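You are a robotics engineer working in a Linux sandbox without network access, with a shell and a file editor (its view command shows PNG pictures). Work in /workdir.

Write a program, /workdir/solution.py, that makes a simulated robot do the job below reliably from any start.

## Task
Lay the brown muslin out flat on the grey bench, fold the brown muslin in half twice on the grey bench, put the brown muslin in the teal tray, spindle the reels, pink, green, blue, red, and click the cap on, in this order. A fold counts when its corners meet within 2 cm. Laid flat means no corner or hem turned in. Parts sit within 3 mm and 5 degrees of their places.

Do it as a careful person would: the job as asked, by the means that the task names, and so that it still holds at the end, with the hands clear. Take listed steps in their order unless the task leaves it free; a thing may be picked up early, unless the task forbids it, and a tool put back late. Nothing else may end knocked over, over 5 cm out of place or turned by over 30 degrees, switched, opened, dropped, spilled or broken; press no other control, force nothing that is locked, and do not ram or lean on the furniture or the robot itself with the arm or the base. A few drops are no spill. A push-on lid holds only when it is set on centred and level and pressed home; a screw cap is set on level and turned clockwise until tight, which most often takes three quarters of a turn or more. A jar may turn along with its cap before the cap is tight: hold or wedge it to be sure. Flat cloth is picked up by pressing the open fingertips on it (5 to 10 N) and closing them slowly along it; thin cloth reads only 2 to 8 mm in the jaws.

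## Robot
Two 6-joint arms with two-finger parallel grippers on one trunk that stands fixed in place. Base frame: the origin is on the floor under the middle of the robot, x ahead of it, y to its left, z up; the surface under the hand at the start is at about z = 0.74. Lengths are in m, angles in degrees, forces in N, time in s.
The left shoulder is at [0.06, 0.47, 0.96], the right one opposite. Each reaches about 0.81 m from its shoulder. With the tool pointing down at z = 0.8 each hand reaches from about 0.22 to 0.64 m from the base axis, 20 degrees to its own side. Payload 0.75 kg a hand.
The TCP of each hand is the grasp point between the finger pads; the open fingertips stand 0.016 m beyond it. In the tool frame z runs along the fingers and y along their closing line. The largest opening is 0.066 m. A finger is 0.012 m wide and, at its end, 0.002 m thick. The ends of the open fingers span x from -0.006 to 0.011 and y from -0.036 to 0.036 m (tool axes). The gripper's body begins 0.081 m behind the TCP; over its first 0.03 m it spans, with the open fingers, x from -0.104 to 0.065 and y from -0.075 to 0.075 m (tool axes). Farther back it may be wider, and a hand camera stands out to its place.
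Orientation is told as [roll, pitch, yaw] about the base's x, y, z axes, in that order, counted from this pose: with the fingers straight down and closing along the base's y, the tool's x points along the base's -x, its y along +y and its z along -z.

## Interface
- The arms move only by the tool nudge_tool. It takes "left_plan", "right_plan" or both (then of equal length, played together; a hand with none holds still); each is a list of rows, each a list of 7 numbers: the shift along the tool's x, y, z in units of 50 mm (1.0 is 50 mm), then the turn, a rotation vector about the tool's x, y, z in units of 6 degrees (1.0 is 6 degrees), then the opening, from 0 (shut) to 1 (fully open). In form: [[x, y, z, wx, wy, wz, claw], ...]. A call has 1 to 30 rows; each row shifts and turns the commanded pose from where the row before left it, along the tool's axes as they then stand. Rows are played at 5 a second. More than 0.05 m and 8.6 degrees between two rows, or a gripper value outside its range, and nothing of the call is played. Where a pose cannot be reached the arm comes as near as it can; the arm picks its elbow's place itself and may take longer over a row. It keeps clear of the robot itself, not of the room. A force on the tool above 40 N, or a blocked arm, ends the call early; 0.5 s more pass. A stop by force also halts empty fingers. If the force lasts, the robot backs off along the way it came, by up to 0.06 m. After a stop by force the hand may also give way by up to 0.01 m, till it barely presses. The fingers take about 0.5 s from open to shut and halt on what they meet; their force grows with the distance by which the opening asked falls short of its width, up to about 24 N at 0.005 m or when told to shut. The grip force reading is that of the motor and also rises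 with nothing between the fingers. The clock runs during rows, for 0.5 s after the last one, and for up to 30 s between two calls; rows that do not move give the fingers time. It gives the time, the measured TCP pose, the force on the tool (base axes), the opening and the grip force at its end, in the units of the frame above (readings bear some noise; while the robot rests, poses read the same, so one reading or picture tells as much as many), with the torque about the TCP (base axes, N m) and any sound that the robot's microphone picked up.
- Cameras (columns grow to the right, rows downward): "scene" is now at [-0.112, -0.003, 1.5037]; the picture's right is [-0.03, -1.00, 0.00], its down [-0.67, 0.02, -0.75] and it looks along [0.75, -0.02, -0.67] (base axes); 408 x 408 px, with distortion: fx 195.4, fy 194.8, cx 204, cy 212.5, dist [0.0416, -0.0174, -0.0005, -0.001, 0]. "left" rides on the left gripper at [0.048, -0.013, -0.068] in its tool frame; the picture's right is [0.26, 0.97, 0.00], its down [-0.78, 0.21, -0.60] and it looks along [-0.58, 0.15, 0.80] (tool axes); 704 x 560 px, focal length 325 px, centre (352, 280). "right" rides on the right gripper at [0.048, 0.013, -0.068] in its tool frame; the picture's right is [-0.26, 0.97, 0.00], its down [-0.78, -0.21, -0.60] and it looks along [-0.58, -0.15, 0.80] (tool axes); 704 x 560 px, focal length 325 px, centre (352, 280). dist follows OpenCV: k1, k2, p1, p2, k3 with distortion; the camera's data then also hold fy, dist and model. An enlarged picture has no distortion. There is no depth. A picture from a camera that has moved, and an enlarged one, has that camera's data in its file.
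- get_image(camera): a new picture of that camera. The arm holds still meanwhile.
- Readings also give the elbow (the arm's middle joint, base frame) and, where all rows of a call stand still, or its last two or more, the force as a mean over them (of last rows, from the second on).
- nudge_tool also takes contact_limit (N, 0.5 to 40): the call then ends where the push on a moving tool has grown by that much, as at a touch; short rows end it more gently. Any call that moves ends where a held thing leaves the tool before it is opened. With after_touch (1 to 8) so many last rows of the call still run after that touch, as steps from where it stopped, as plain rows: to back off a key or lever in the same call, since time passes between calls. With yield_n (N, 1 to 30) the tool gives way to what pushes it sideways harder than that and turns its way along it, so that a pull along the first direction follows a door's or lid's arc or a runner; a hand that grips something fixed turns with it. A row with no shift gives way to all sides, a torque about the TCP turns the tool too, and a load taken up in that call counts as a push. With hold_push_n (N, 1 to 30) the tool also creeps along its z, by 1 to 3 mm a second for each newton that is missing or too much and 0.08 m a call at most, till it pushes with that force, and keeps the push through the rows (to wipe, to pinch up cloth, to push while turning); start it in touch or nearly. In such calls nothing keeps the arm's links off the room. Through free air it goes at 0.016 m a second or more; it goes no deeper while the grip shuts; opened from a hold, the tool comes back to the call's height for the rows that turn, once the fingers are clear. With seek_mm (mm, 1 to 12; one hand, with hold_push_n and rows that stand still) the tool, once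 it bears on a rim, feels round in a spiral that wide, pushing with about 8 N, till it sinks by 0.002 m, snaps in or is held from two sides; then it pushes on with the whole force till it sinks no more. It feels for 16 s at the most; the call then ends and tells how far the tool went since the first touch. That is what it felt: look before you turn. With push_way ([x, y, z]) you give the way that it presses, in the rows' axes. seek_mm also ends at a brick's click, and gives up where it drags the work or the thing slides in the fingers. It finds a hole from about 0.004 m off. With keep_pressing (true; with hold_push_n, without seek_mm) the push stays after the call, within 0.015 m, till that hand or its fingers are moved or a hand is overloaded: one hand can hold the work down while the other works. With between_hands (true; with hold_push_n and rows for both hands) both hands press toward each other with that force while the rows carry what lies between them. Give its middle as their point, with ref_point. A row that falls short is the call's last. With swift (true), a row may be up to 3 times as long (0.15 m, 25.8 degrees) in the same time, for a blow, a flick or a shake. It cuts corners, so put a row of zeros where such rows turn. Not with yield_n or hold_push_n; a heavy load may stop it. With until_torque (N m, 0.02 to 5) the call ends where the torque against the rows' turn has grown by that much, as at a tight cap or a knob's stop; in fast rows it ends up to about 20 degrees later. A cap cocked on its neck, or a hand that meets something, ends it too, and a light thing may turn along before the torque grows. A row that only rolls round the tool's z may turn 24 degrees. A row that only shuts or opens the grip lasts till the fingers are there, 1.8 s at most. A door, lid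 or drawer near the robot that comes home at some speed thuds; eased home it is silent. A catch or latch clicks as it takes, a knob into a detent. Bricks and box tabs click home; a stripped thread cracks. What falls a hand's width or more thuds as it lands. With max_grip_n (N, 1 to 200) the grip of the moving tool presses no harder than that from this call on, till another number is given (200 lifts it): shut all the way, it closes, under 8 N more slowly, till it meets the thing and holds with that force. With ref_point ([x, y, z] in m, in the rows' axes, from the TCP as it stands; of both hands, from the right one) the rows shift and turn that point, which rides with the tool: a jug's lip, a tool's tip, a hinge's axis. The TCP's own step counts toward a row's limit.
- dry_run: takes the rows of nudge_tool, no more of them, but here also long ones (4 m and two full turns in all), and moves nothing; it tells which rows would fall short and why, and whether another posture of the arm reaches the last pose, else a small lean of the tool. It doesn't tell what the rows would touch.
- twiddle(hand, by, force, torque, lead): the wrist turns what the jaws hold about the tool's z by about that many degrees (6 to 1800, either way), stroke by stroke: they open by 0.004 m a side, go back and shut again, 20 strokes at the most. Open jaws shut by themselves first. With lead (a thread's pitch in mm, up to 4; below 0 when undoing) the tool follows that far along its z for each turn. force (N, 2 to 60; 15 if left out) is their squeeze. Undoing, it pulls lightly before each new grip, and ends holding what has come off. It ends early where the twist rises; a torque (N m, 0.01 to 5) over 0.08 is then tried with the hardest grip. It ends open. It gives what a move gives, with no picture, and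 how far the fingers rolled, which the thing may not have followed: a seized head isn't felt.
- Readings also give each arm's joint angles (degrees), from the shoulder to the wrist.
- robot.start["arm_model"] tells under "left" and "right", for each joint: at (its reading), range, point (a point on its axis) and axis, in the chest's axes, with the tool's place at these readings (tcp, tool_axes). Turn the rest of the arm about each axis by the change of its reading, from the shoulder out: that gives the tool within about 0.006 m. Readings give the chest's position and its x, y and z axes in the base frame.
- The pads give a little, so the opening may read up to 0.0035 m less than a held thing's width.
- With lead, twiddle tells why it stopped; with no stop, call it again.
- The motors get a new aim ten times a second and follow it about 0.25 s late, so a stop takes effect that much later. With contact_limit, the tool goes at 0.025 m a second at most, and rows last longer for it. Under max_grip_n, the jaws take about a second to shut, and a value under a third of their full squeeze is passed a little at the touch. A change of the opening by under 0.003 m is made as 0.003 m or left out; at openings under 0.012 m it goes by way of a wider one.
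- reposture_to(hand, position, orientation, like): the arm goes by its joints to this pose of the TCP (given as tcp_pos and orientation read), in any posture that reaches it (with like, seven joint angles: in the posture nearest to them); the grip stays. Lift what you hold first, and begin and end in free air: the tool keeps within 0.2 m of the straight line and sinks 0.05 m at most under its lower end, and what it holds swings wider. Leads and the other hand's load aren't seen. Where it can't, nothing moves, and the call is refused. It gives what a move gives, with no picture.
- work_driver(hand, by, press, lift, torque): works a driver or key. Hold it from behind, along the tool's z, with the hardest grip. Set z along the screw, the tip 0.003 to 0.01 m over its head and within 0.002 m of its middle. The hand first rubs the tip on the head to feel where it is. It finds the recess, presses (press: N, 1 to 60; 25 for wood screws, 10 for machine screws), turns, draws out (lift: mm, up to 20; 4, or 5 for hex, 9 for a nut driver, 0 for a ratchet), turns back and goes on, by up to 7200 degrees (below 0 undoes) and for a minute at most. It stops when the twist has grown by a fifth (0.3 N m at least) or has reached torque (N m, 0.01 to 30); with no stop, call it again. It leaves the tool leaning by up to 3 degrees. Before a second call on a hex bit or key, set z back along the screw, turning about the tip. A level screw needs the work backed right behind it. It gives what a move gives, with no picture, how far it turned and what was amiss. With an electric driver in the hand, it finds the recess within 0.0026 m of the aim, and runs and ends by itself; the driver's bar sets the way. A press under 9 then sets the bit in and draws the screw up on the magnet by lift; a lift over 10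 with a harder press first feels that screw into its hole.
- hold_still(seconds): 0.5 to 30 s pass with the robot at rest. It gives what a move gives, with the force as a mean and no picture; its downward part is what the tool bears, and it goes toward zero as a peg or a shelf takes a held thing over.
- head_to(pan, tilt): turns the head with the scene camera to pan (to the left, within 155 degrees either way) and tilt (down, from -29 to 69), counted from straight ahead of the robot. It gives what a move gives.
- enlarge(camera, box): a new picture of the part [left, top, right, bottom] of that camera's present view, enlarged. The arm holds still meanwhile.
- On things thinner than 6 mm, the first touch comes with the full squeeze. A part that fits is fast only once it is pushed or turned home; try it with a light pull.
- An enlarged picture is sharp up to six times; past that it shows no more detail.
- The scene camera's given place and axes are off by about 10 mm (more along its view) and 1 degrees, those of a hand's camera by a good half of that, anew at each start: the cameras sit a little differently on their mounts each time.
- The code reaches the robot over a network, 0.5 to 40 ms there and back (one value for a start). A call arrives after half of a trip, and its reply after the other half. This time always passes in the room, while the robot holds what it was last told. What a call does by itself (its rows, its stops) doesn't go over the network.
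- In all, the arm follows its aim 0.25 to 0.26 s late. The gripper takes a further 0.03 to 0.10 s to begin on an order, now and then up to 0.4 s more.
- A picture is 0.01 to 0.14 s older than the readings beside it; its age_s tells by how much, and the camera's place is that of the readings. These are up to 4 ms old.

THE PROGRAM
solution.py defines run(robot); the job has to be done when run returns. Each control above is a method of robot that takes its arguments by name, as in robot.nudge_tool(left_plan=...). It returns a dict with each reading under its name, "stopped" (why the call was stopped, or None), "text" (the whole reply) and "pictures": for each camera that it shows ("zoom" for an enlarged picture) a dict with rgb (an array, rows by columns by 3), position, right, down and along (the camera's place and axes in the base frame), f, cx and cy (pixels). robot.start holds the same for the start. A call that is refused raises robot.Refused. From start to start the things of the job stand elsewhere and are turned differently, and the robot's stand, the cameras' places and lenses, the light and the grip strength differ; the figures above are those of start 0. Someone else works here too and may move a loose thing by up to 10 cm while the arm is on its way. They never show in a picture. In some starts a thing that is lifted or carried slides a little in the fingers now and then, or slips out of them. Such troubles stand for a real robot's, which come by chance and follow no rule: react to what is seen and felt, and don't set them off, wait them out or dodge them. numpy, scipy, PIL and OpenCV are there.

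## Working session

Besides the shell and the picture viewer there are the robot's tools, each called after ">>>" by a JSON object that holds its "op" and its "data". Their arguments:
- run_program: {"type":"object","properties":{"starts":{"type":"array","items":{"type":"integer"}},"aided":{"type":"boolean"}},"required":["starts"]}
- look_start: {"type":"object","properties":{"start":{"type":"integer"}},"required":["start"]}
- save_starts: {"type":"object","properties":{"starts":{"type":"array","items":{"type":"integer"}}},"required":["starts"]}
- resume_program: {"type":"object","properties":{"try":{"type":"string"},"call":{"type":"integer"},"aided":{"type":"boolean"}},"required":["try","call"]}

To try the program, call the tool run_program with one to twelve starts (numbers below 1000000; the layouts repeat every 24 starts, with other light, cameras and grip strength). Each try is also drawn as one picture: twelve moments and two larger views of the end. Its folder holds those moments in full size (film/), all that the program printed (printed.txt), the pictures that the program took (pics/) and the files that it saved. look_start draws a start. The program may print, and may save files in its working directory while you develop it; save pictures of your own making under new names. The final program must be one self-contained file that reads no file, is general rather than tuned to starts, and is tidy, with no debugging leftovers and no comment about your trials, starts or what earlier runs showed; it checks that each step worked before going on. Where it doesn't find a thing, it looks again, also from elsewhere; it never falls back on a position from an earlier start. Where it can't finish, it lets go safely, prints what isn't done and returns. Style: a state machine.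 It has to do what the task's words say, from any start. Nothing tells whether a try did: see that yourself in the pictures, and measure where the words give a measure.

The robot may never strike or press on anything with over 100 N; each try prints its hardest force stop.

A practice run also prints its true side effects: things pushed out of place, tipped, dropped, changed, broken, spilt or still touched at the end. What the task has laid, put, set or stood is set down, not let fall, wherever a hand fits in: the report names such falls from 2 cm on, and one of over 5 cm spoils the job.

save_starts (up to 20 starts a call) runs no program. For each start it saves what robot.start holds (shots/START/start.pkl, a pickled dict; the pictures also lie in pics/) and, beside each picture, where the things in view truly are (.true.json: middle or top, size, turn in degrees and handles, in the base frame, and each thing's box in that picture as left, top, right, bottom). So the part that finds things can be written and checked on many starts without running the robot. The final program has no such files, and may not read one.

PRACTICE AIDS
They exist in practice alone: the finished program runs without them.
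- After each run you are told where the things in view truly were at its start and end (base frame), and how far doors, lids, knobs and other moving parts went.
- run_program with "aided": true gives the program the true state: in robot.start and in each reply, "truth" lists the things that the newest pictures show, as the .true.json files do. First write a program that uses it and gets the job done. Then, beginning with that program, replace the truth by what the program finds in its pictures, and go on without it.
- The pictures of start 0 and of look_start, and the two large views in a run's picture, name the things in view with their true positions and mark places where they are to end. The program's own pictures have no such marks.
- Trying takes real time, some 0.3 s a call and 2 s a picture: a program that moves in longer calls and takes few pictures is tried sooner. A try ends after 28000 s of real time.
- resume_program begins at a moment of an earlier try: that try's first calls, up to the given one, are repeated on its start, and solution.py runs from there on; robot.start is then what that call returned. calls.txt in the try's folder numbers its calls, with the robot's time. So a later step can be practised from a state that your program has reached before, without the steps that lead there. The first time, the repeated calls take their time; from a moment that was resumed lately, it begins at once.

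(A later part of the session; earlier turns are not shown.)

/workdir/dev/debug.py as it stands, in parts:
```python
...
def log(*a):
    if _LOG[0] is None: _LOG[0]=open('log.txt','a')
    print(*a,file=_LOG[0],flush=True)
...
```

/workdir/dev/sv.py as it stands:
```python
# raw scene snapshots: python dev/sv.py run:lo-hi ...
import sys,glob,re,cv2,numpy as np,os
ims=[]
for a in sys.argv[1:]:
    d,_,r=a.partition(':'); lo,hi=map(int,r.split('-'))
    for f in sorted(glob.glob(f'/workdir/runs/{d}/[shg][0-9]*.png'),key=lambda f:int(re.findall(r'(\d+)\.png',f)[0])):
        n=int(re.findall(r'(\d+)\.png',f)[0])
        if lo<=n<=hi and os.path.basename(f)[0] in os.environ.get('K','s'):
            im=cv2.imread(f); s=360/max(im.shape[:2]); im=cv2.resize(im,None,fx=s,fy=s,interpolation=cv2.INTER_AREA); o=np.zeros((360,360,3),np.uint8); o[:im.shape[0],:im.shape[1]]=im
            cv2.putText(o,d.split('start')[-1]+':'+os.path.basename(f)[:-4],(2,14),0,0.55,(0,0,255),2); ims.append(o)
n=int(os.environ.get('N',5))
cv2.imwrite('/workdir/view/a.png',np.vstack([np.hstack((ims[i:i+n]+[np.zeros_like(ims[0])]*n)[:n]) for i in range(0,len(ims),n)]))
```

View /workdir/view/a.png

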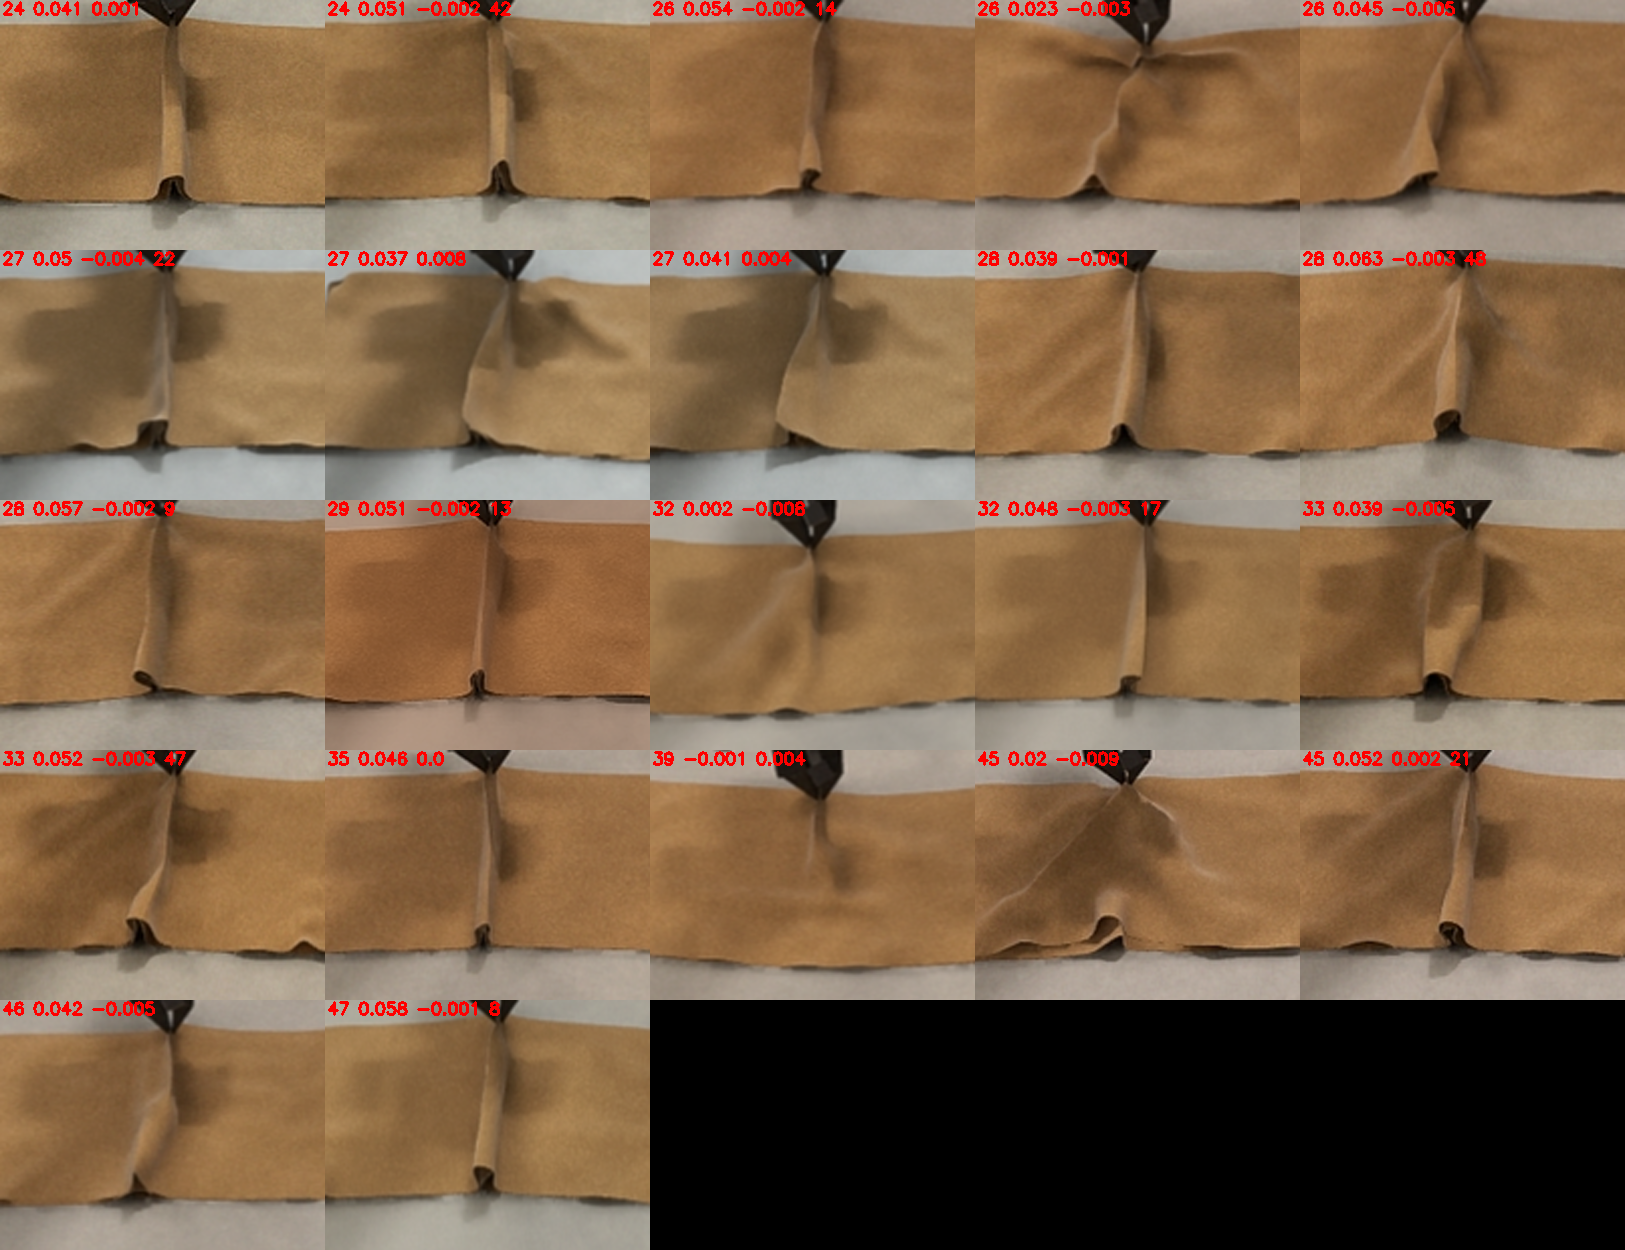

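```bash
cd /workdir && export OMP_NUM_THREADS=1 && for s in 24 28 33 45; do awk '/pleat shut/{p=1} p&&n<9{print; n++}' runs/172_start$s/log.txt | cut -c1-175; echo; done; python - <<'EOF'
import re,subprocess
args=[]
for s in (24,28,33,45):
    L=open(f'/workdir/runs/172_start{s}/log.txt').read()
    n=int(re.search(r'pleat shut \[(\d+)',L).group(1)); args.append(f'172_start{s}:{n-6}-{n+21}')
open('/tmp/args','w').write(' '.join(args))
EOF
sed -i 's/\[shg\]\[0-9\]\*/[shgcz][0-9]*/; s/(\\d+)\\.png/(\\d+)[a-z]*\\.png/g' dev/sv.py; K=gcs N=5 python dev/sv.py $(cat /tmp/args)
```

```text
  pleat shut [387 t618.2] right tip[0.3529, 0.0541, 0.7472] lean24 F[-0.7, -3.5, 4.6] w0.0036
   ridge [5.0, 296.0, -1.0] [4.0, 292.0, -2.0] low [0.332, -0.091] [0.33, -0.09] top 0.764
== checkpoint 389 gripped2 618.2
   lifted [26.0, 19.0, -35.0] [6.0, -1.0, 2.0] [-2.0, 15.0, -4.0] low [0.342, 0.043] [0.342, 0.043] [0.342, 0.043] top 0.955
  lifted w 0.0018 0.0036 [0.153, -0.002, 0.006]
   laid [-35.0, 23.0, 2.0] [0.0, 2.0, 1.0] [-6.0, -2.0, 2.0] low [0.302, -0.108] [0.302, -0.108] [0.302, -0.108] top 0.757
  >> bench spread 42
== checkpoint 404 fetch_tray 645.2
s405 share 0.27 (0.311,-0.109 a135 c4.8 b0.0) (0.471,-0.100 a97 c1.9 b3.5) (0.466,0.070 a94 c0.9 b0.0) (0.288,0.076 a98 c1.9 b0.0)

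  pleat shut [425 t660.0] right tip[0.3554, 0.0496, 0.748] lean24 F[-1.4, -2.1, 2.4] w0.0025
   ridge [10.0, -279.0, 0.0] [-6.0, -269.0, 0.0] low [0.332, 0.179] [0.333, 0.189] top 0.778
== checkpoint 427 gripped2 660.0
   lifted [42.0, -29.0, -32.0] [8.0, -20.0, 1.0] [11.0, -21.0, 2.0] low [0.326, 0.069] [0.326, 0.069] [0.326, 0.069] top 0.967
  lifted w 0.002 0.0025 [0.152, -0.001, 0.001]
   laid [-20.0, 39.0, 1.0] [8.0, 2.0, 2.0] [10.0, 1.0, 1.0] low [0.308, -0.113] [0.308, -0.113] [0.308, -0.113] top 0.757
  >> bench spread 48
== checkpoint 442 fetch_tray 692.2
s443 share 0.27 (0.316,-0.113 a118 c3.9 b0.0) (0.486,-0.106 a87 c1.2 b2.5) (0.477,0.068 a95 c1.2 b0.0) (0.309,0.081 a104 c3.8 b3.2)

  pleat shut [622 t1060.6] right tip[0.3348, 0.1037, 0.7482] lean27 F[-0.6, -2.5, 2.8] w0.0032
   ridge [3.0, -9.0, -8.0] [8.0, -4.0, -4.0] low [0.312, -0.035] [0.315, 0.248] top 0.765
== checkpoint 624 gripped2 1060.6
   lifted [32.0, -31.0, -30.0] [15.0, -35.0, -11.0] [10.0, -22.0, -1.0] low [0.319, 0.128] [0.319, 0.128] [0.319, 0.128] top 0.952
  lifted w 0.002 0.0032 [0.154, -0.002, 0.006]
   laid [-31.0, 35.0, -7.0] [-15.0, 20.0, -10.0] [2.0, 12.0, 0.0] low [0.258, -0.076] [0.258, -0.076] [0.258, -0.076] top 0.759
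  >> bench spread 47
== checkpoint 639 fetch_tray 1087.5
s640 share 0.28 (0.271,-0.075 a132 c2.8 b0.0) (0.419,-0.059 a102 c1.3 b3.1) (0.424,0.111 a90 c1.3 b2.3) (0.246,0.122 a94 c1.4 b2.8)

  pleat shut [473 t728.7] right tip[0.3472, 0.0703, 0.7479] lean24 F[0.9, -0.1, 5.7] w0.0035
   ridge [1.0, -296.0, 0.0] [2.0, -291.0, 0.0] low [0.327, 0.214] [0.328, 0.214] top 0.769
== checkpoint 475 gripped2 728.7
   lifted [8.0, -4.0, -18.0] [2.0, -7.0, -1.0] [10.0, -6.0, -2.0] low [0.342, 0.07] [0.342, 0.07] [0.342, 0.07] top 0.961
  lifted w 0.0023 0.0035 [0.151, -0.001, 0.014]
   laid [-17.0, 12.0, 3.0] [-1.0, 2.0, -1.0] [-1.0, 5.0, -1.0] low [0.304, -0.108] [0.304, -0.108] [0.304, -0.108] top 0.756
  >> bench spread 21
== checkpoint 490 fetch_tray 755.2
s491 share 0.27 (0.288,-0.102 a98 c5.1 b6.6) (0.480,-0.096 a88 c0.6 b2.7) (0.469,0.077 a90 c0.8 b3.1) (0.288,0.074 a94 c1.6 b3.9)
```

View /workdir/view/a.png

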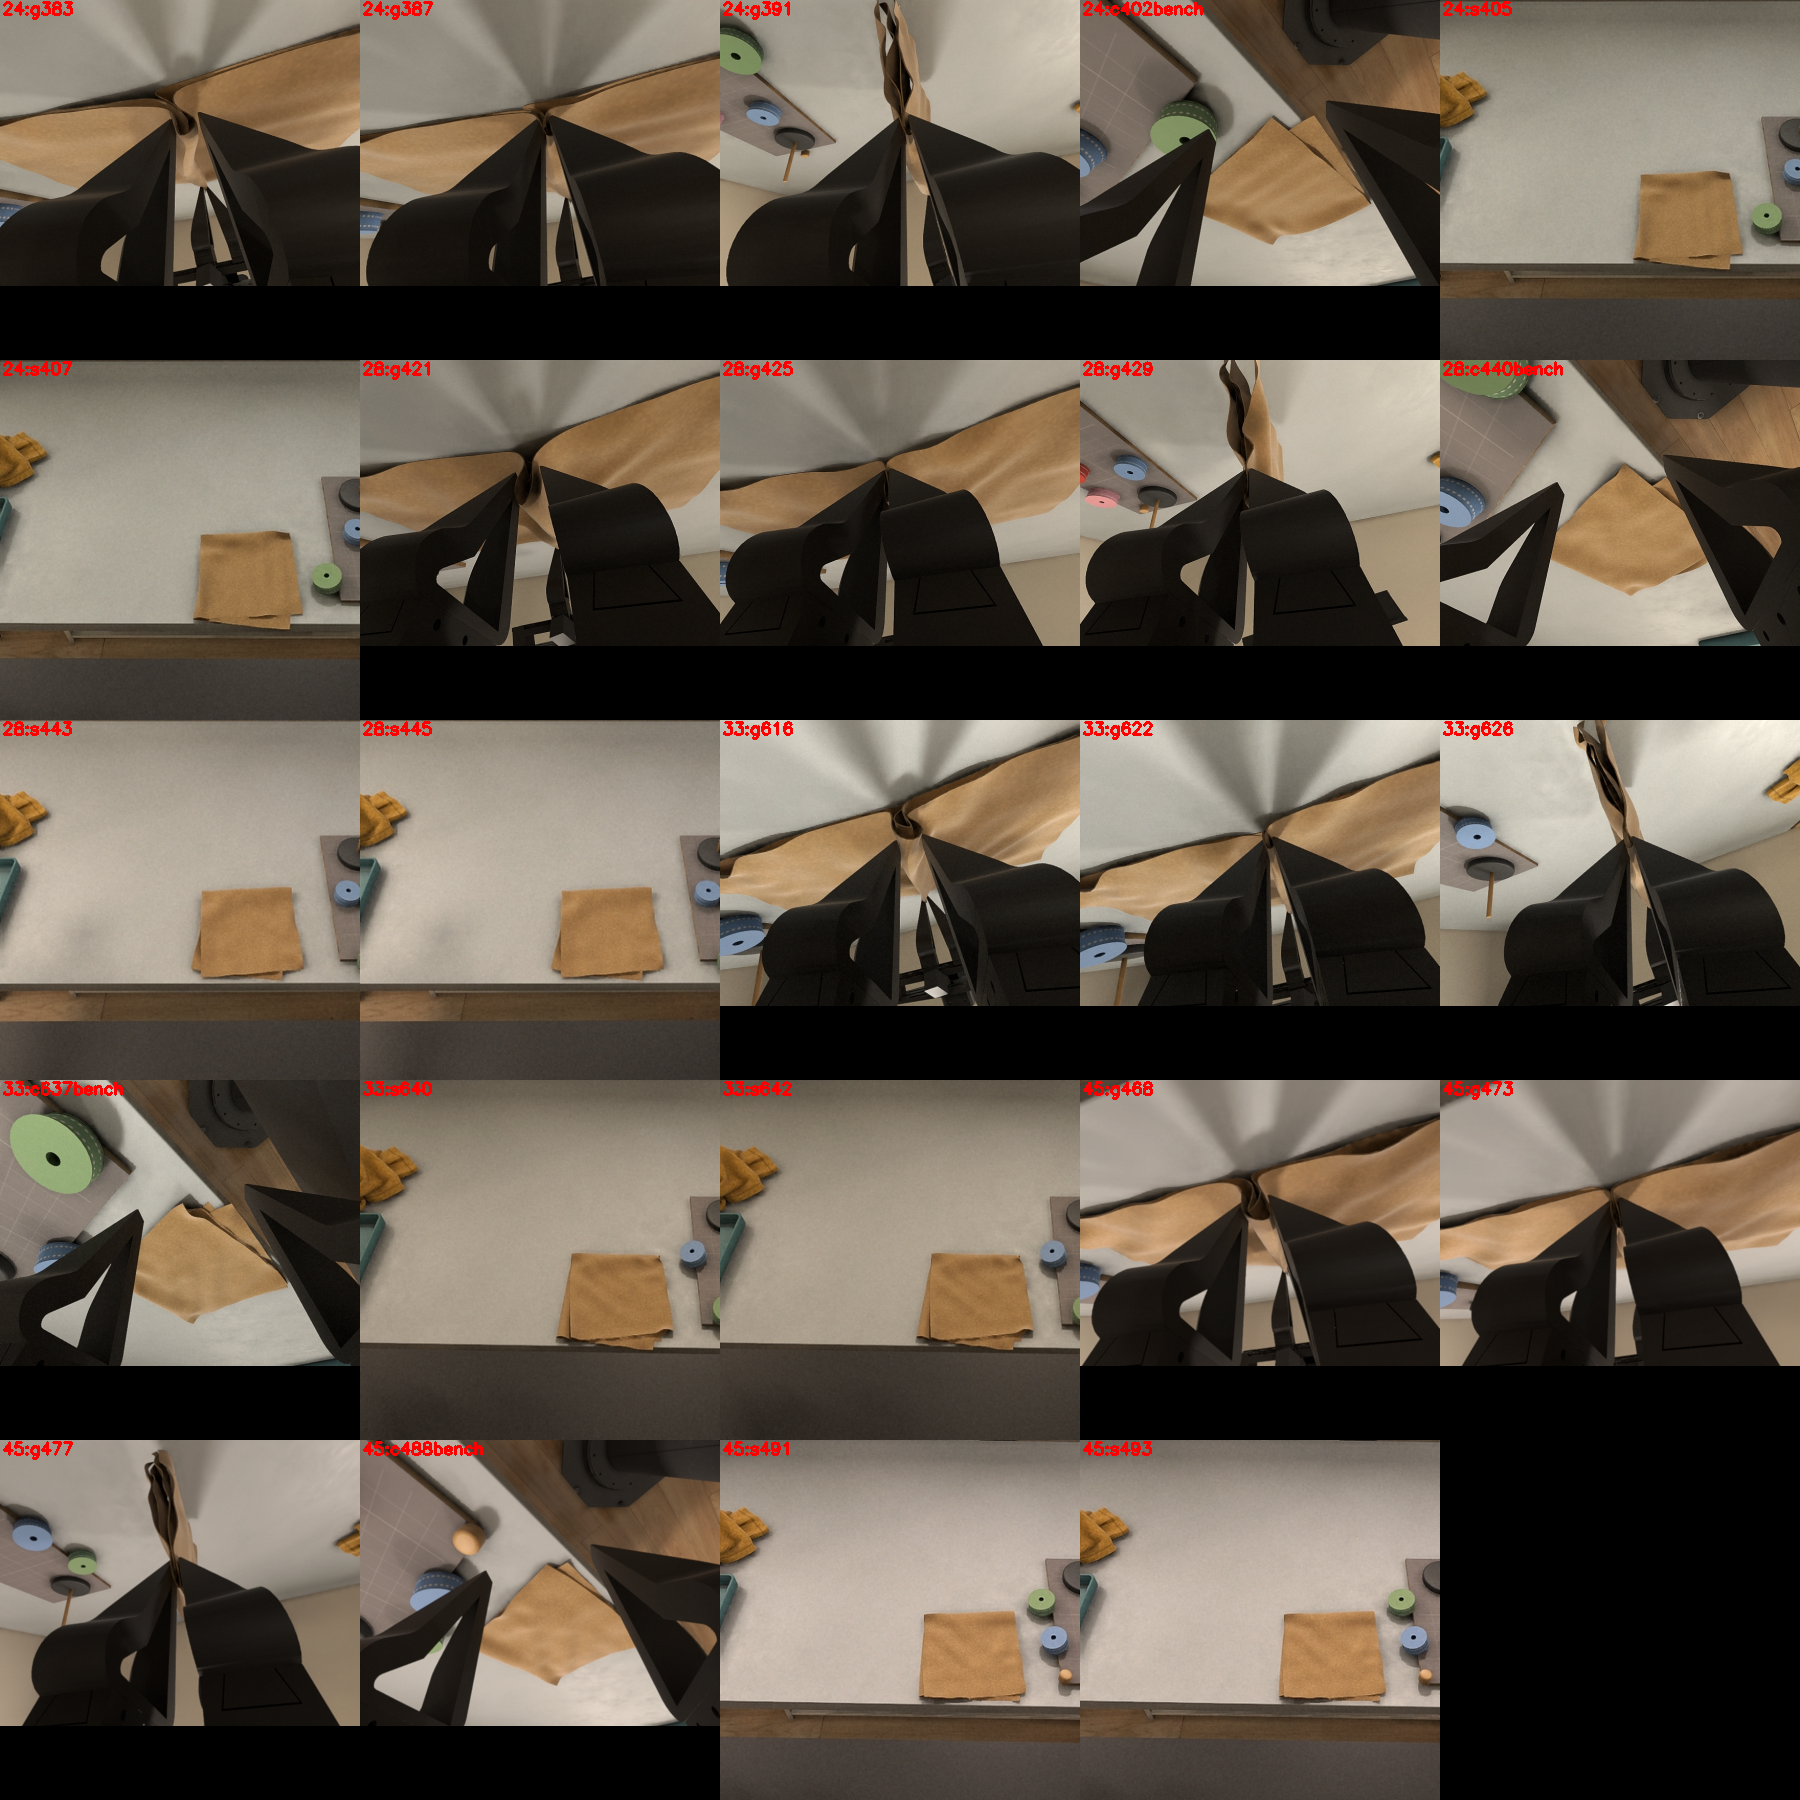

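```bash
cd /workdir && export OMP_NUM_THREADS=1 && python - <<'EOF'
import re,glob,cv2,numpy as np
ims=[]
for d in sorted(glob.glob('/workdir/runs/172_start*')):
    L=open(d+'/log.txt').read().splitlines()
    for i,l in enumerate(L):
        if l.startswith('TROUBLE fold_twice no'):
            S=[x.split()[0] for x in L[i:i+45] if re.match(r's\d+ ',x)][:3]
            sh=[x.split()[2] for x in L[i:i+45] if re.match(r's\d+ ',x)][:3]
            w=[x.split()[-1] for x in L[i:i+16] if x.startswith('  shut')]
            print(d[-2:],S,sh,w,[x for x in L[i:i+20] if 'lay fine' in x])
            for n in (S+S)[:2]:
                im=cv2.imread(f'{d}/{n}.png'); im=cv2.resize(im,(300,300),interpolation=cv2.INTER_AREA)[60:]
                cv2.putText(im,d[-2:]+n,(2,14),0,0.55,(0,0,255),2); ims.append(im)
n=6
cv2.imwrite('/workdir/view/a.png',np.vstack([np.hstack((ims[i:i+n]+[np.zeros_like(ims[0])]*n)[:n]) for i in range(0,len(ims),n)]))
EOF
```

```text
24 ['s204', 's230', 's236'] ['0.46', '0.27', '0.35'] ['w0.0018', 'w0.0021'] ['  lay fine 0.3']
26 ['s715', 's738', 's751'] ['0.46', '0.5', '1.0'] ['w0.0016', 'w0.0018'] ['  lay fine 0.3']
26 ['s796', 's817'] ['0.46', '0.15'] ['w0.0023', 'w0.0039'] ['  lay fine 0.3']
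27 ['s712', 's735', 's748'] ['0.46', '0.51', '0.99'] ['w0.0017', 'w0.0017'] ['  lay fine 0.3']
27 [] [] [] []
28 ['s334', 's359', 's372'] ['0.46', '0.52', '0.99'] ['w0.0017', 'w0.0019'] ['  lay fine 0.3']
32 ['s208', 's229', 's242'] ['0.48', '0.51', '0.99'] ['w0.0018', 'w0.0018'] ['  lay fine 0.3']
33 ['s285', 's308', 's314'] ['0.46', '0.28', '0.26'] ['w0.0084', 'w0.002'] ['  lay fine 0.3']
35 ['s200', 's225', 's231'] ['0.45', '0.3', '0.32'] ['w0.0027', 'w0.0015'] ['  lay fine 0.3']
39 ['s266', 's290', 's296'] ['0.48', '0.12', '0.24'] ['w0.0023', 'w0.0027'] ['  lay fine 0.3']
45 ['s295', 's319', 's325'] ['0.47', '0.3', '0.25'] ['w0.0018', 'w0.0021'] ['  lay fine 0.3']
46 ['s231', 's257', 's263'] ['0.46', '0.07', '0.23'] ['w0.0023', 'w0.0023'] ['  lay fine 0.3']
```

View /workdir/view/a.png

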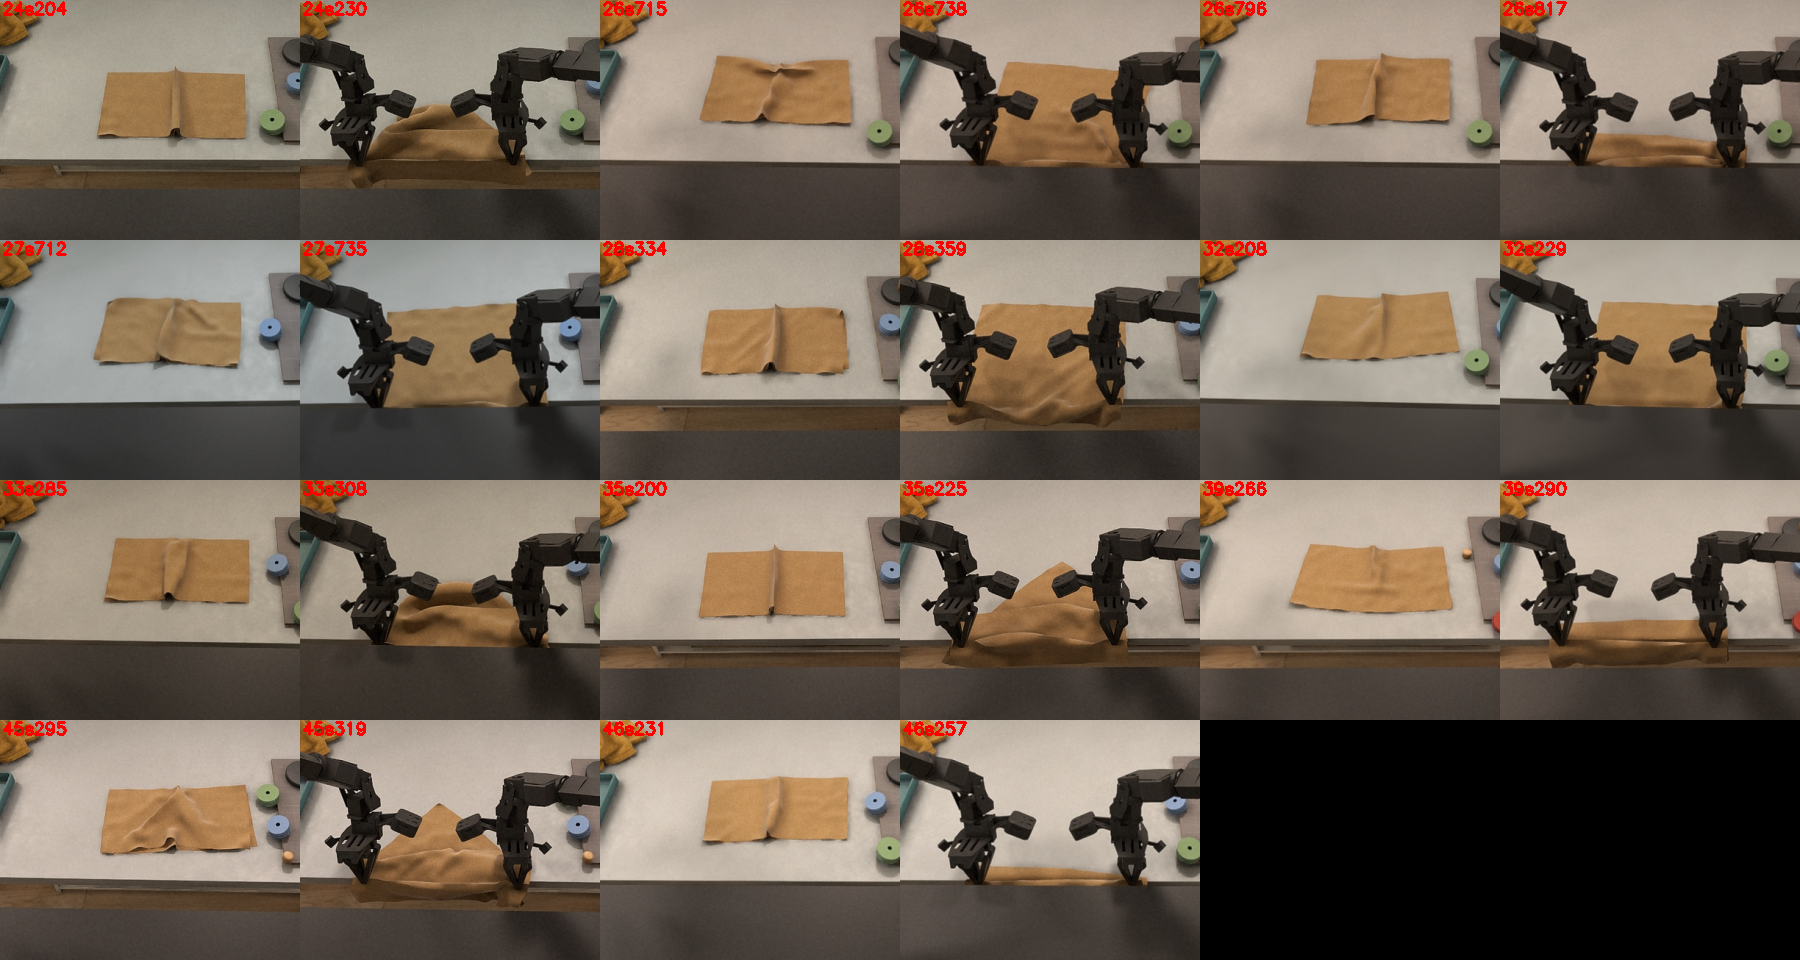

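```bash
cd /workdir && grep -n "class Sheet" -A135 src/c_vision.py | sed 's/^[0-9]*-//' | sed -n '22,135p'; grep -n "def level_grip" -A22 src/a_geometry.py | sed 's/^[0-9]*-//'; grep -n "TRAY_\|^def " src/a_geometry.py | cut -c1-150
```

```text
    def inside(self, points):
        """How far inside the outline the points lie; 0 outside."""
        return sample(self.depth, self.chart.to_cells(points).reshape(len(points), -1, 2) + 1).reshape(points.shape[:-1])

    def arc(self, first, last):
        """The outline between two of its points, anticlockwise."""
        return self.edge[np.arange(first, first + (last - first) % len(self.edge) + 1) % len(self.edge)]

    def beside(self, index, run):
        """The point of the outline that far anticlockwise from one of its points."""
        return self.edge[(index + round(run / self.STEP)) % len(self.edge)]

    def tip_at(self, index, span=0.05):
        """The shape of the outline round one of its points; blunt is how far it falls short of a sharp corner."""
        count = round(span / self.STEP)
        sides = self.arc(index + count // 5, index + count), self.arc(index - count, index - count // 5)[::-1]
        lines = [fit_line(side) for side in sides]
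        corner = meeting_point(*lines)
        crooked = max(np.abs((side - point) @ perp(way)).max() for side, (point, way) in zip(sides, lines))
        inward = unit(perp(lines[0][1] - lines[1][1]))
        return Tip(index, self.edge[index], inward, (heading(lines[1][1]) - heading(lines[0][1])) % 360, crooked,
                   np.linalg.norm(self.edge - corner, axis=1).min() * (self.inside(corner[None])[0] == 0), corner)

    def tip_toward(self, degrees, span=0.05):
        return self.tip_at(int(np.argmax(self.edge @ toward(degrees))), span)

    def tips(self, span=0.04):
        """The places where the outline juts out."""
        count = round(span / self.STEP)
        ahead, behind = (unit(np.roll(self.edge, k, 0) - self.edge) for k in (-count, count))
        angles = np.degrees(np.arctan2(np.sum(perp(ahead) * behind, 1), np.sum(ahead * behind, 1))) % 360
        sharpest = np.min([np.roll(angles, k) for k in range(-count // 2, count // 2 + 1)], 0)
        return [self.tip_at(i, 1.25 * span) for i in np.nonzero((angles < 145) & (angles <= sharpest))[0]]

    def corners(self, span=0.05):
        """The near right, far right, far left and near left corner of a roughly rectangular outline."""
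        yaw = wrap(cv2.minAreaRect(np.float32(self.edge))[2], 90)
        return [self.tip_toward(yaw + way, span) for way in (-135, -45, 45, 135)]

    def edge_shift(self, point, inward, least, most):
        """How far an edge lies from that point, judged by its parts from least to most to both sides of it."""
        aside, depth = np.abs((self.edge - point) @ perp(inward)), (self.edge - point) @ inward
        near = (aside >= least) & (aside < most) & (np.abs(depth) < 0.025)
        if near.sum() * self.STEP < most - least:
            raise Trouble("the muslin's edge is not where it was seen")
        return np.percentile(depth[near], 70) * inward

    def pinch_spot(self, target, yaw, opening, margin=0.005):
        """The spot nearest to the target where both open fingertips stand on the cloth, or None."""
        spots = target + np.stack(np.meshgrid(*[np.arange(-0.08, 0.08, 0.002)] * 2), -1).reshape(-1, 2)
        pads = [a * FINGERTIP_HALF_WIDTH * toward(yaw) + b * (opening / 2 + 0.001) * perp(toward(yaw))
                for a in (1, -1) for b in (1, 0, -1)]
        spots = spots[np.min([self.inside(spots + pad) for pad in pads], 0) >= margin]
        return spots[np.argmin(np.linalg.norm(spots - target, axis=1))] if len(spots) else None

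    def straddle_spot(self, tip, yaw, opening, bite):
        """The spot where the open fingertips stand on the bench with a tip between them, or None.

        bite is how far a square corner would stick out beyond the fingers."""
        inward = toward(yaw) * np.sign(toward(yaw) @ tip.inward)
        along, across = np.arange(-0.012, 0.05, 0.001), np.arange(-0.042, 0.042, 0.001)
        cloth = self.inside(tip.point + along[:, None, None] * inward + across[:, None] * perp(inward)) > self.chart.cell / 2
        row = int(np.searchsorted(np.cumsum(cloth.sum(1)) * 1e-6, bite ** 2))
        if not 12 < row < 46:
            return None
        taken, band = across[cloth[row]], across[cloth[row - 6:row + 7].any(0)]
        spare = (opening - np.ptp(band)) / 2 - 0.003
        if spare < 0:
            return None
        middle = (band[0] + band[-1]) / 2
        return tip.point + along[row] * inward + np.clip(taken.mean(), middle - spare / 2, middle + spare / 2) * perp(inward)


def corner_doubt(tip):
    """Near 0 for a tip that looks like a square corner lying flat."""
    return min(abs(tip.angle - 90) / 25, 2.0) + min(tip.crooked / 0.004, 1.5) + min(tip.blunt / 0.008, 1.5)
272:    def level_grip(self, tip, yaw, least=0.0):
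        """The most upright axes of that yaw that put both fingertips level at tip, or None."""
        if abs(wrap(yaw - self.heading_to(tip))) <= 125:
            for lean in np.arange(least, 40, 3):
                if all(self.reaches(tip + UP * rise, pointing(yaw, lean)) for rise in (-0.015, 0.02)):
                    return pointing(yaw, lean)
        return None


def tip_pose(tip, axes):
    return np.asarray(tip, float) - axes @ FINGERTIP, axes


def lean_of(axes):
    return angle_between(axes[:, 2], -UP)


def yaw_of(axes):
    return heading(-perp(axes[:2, 1]))


def hand_points(hand, opening):
    """Points on the fingers, and on the body and camera of a hand, in its tool frame."""
40:TRAY_SIZE, TRAY_HEIGHT, TRAY_FLOOR = 0.25, 0.03, 0.005
41:TRAY_WITHIN_REACH = 0.33                        # x of the tray's middle, when both hands are to reach into it
56:def norm(v):
60:def unit(v):
65:def perp(v):
71:def heading(v):
75:def toward(degrees):
79:def wrap(degrees, period=360.0):
83:def at_height(xy, z):
88:def turn(rotvec):
92:def rotvec_of(matrix):
96:def angle_between(a, b):
100:def turn_onto(a, b):
105:def pointing(yaw, lean=0.0, lean_to=None):
111:def rectangle(centre, size, yaw):
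158:def triangulate(views, pixels):
281:def tip_pose(tip, axes):
285:def lean_of(axes):
289:def yaw_of(axes):
293:def hand_points(hand, opening):
304:def clearance(hand, pose, opening, posts):
315:def hands_apart(poses):
321:def platform_gap(pose):
326:def read_pose(reading, hand):
```

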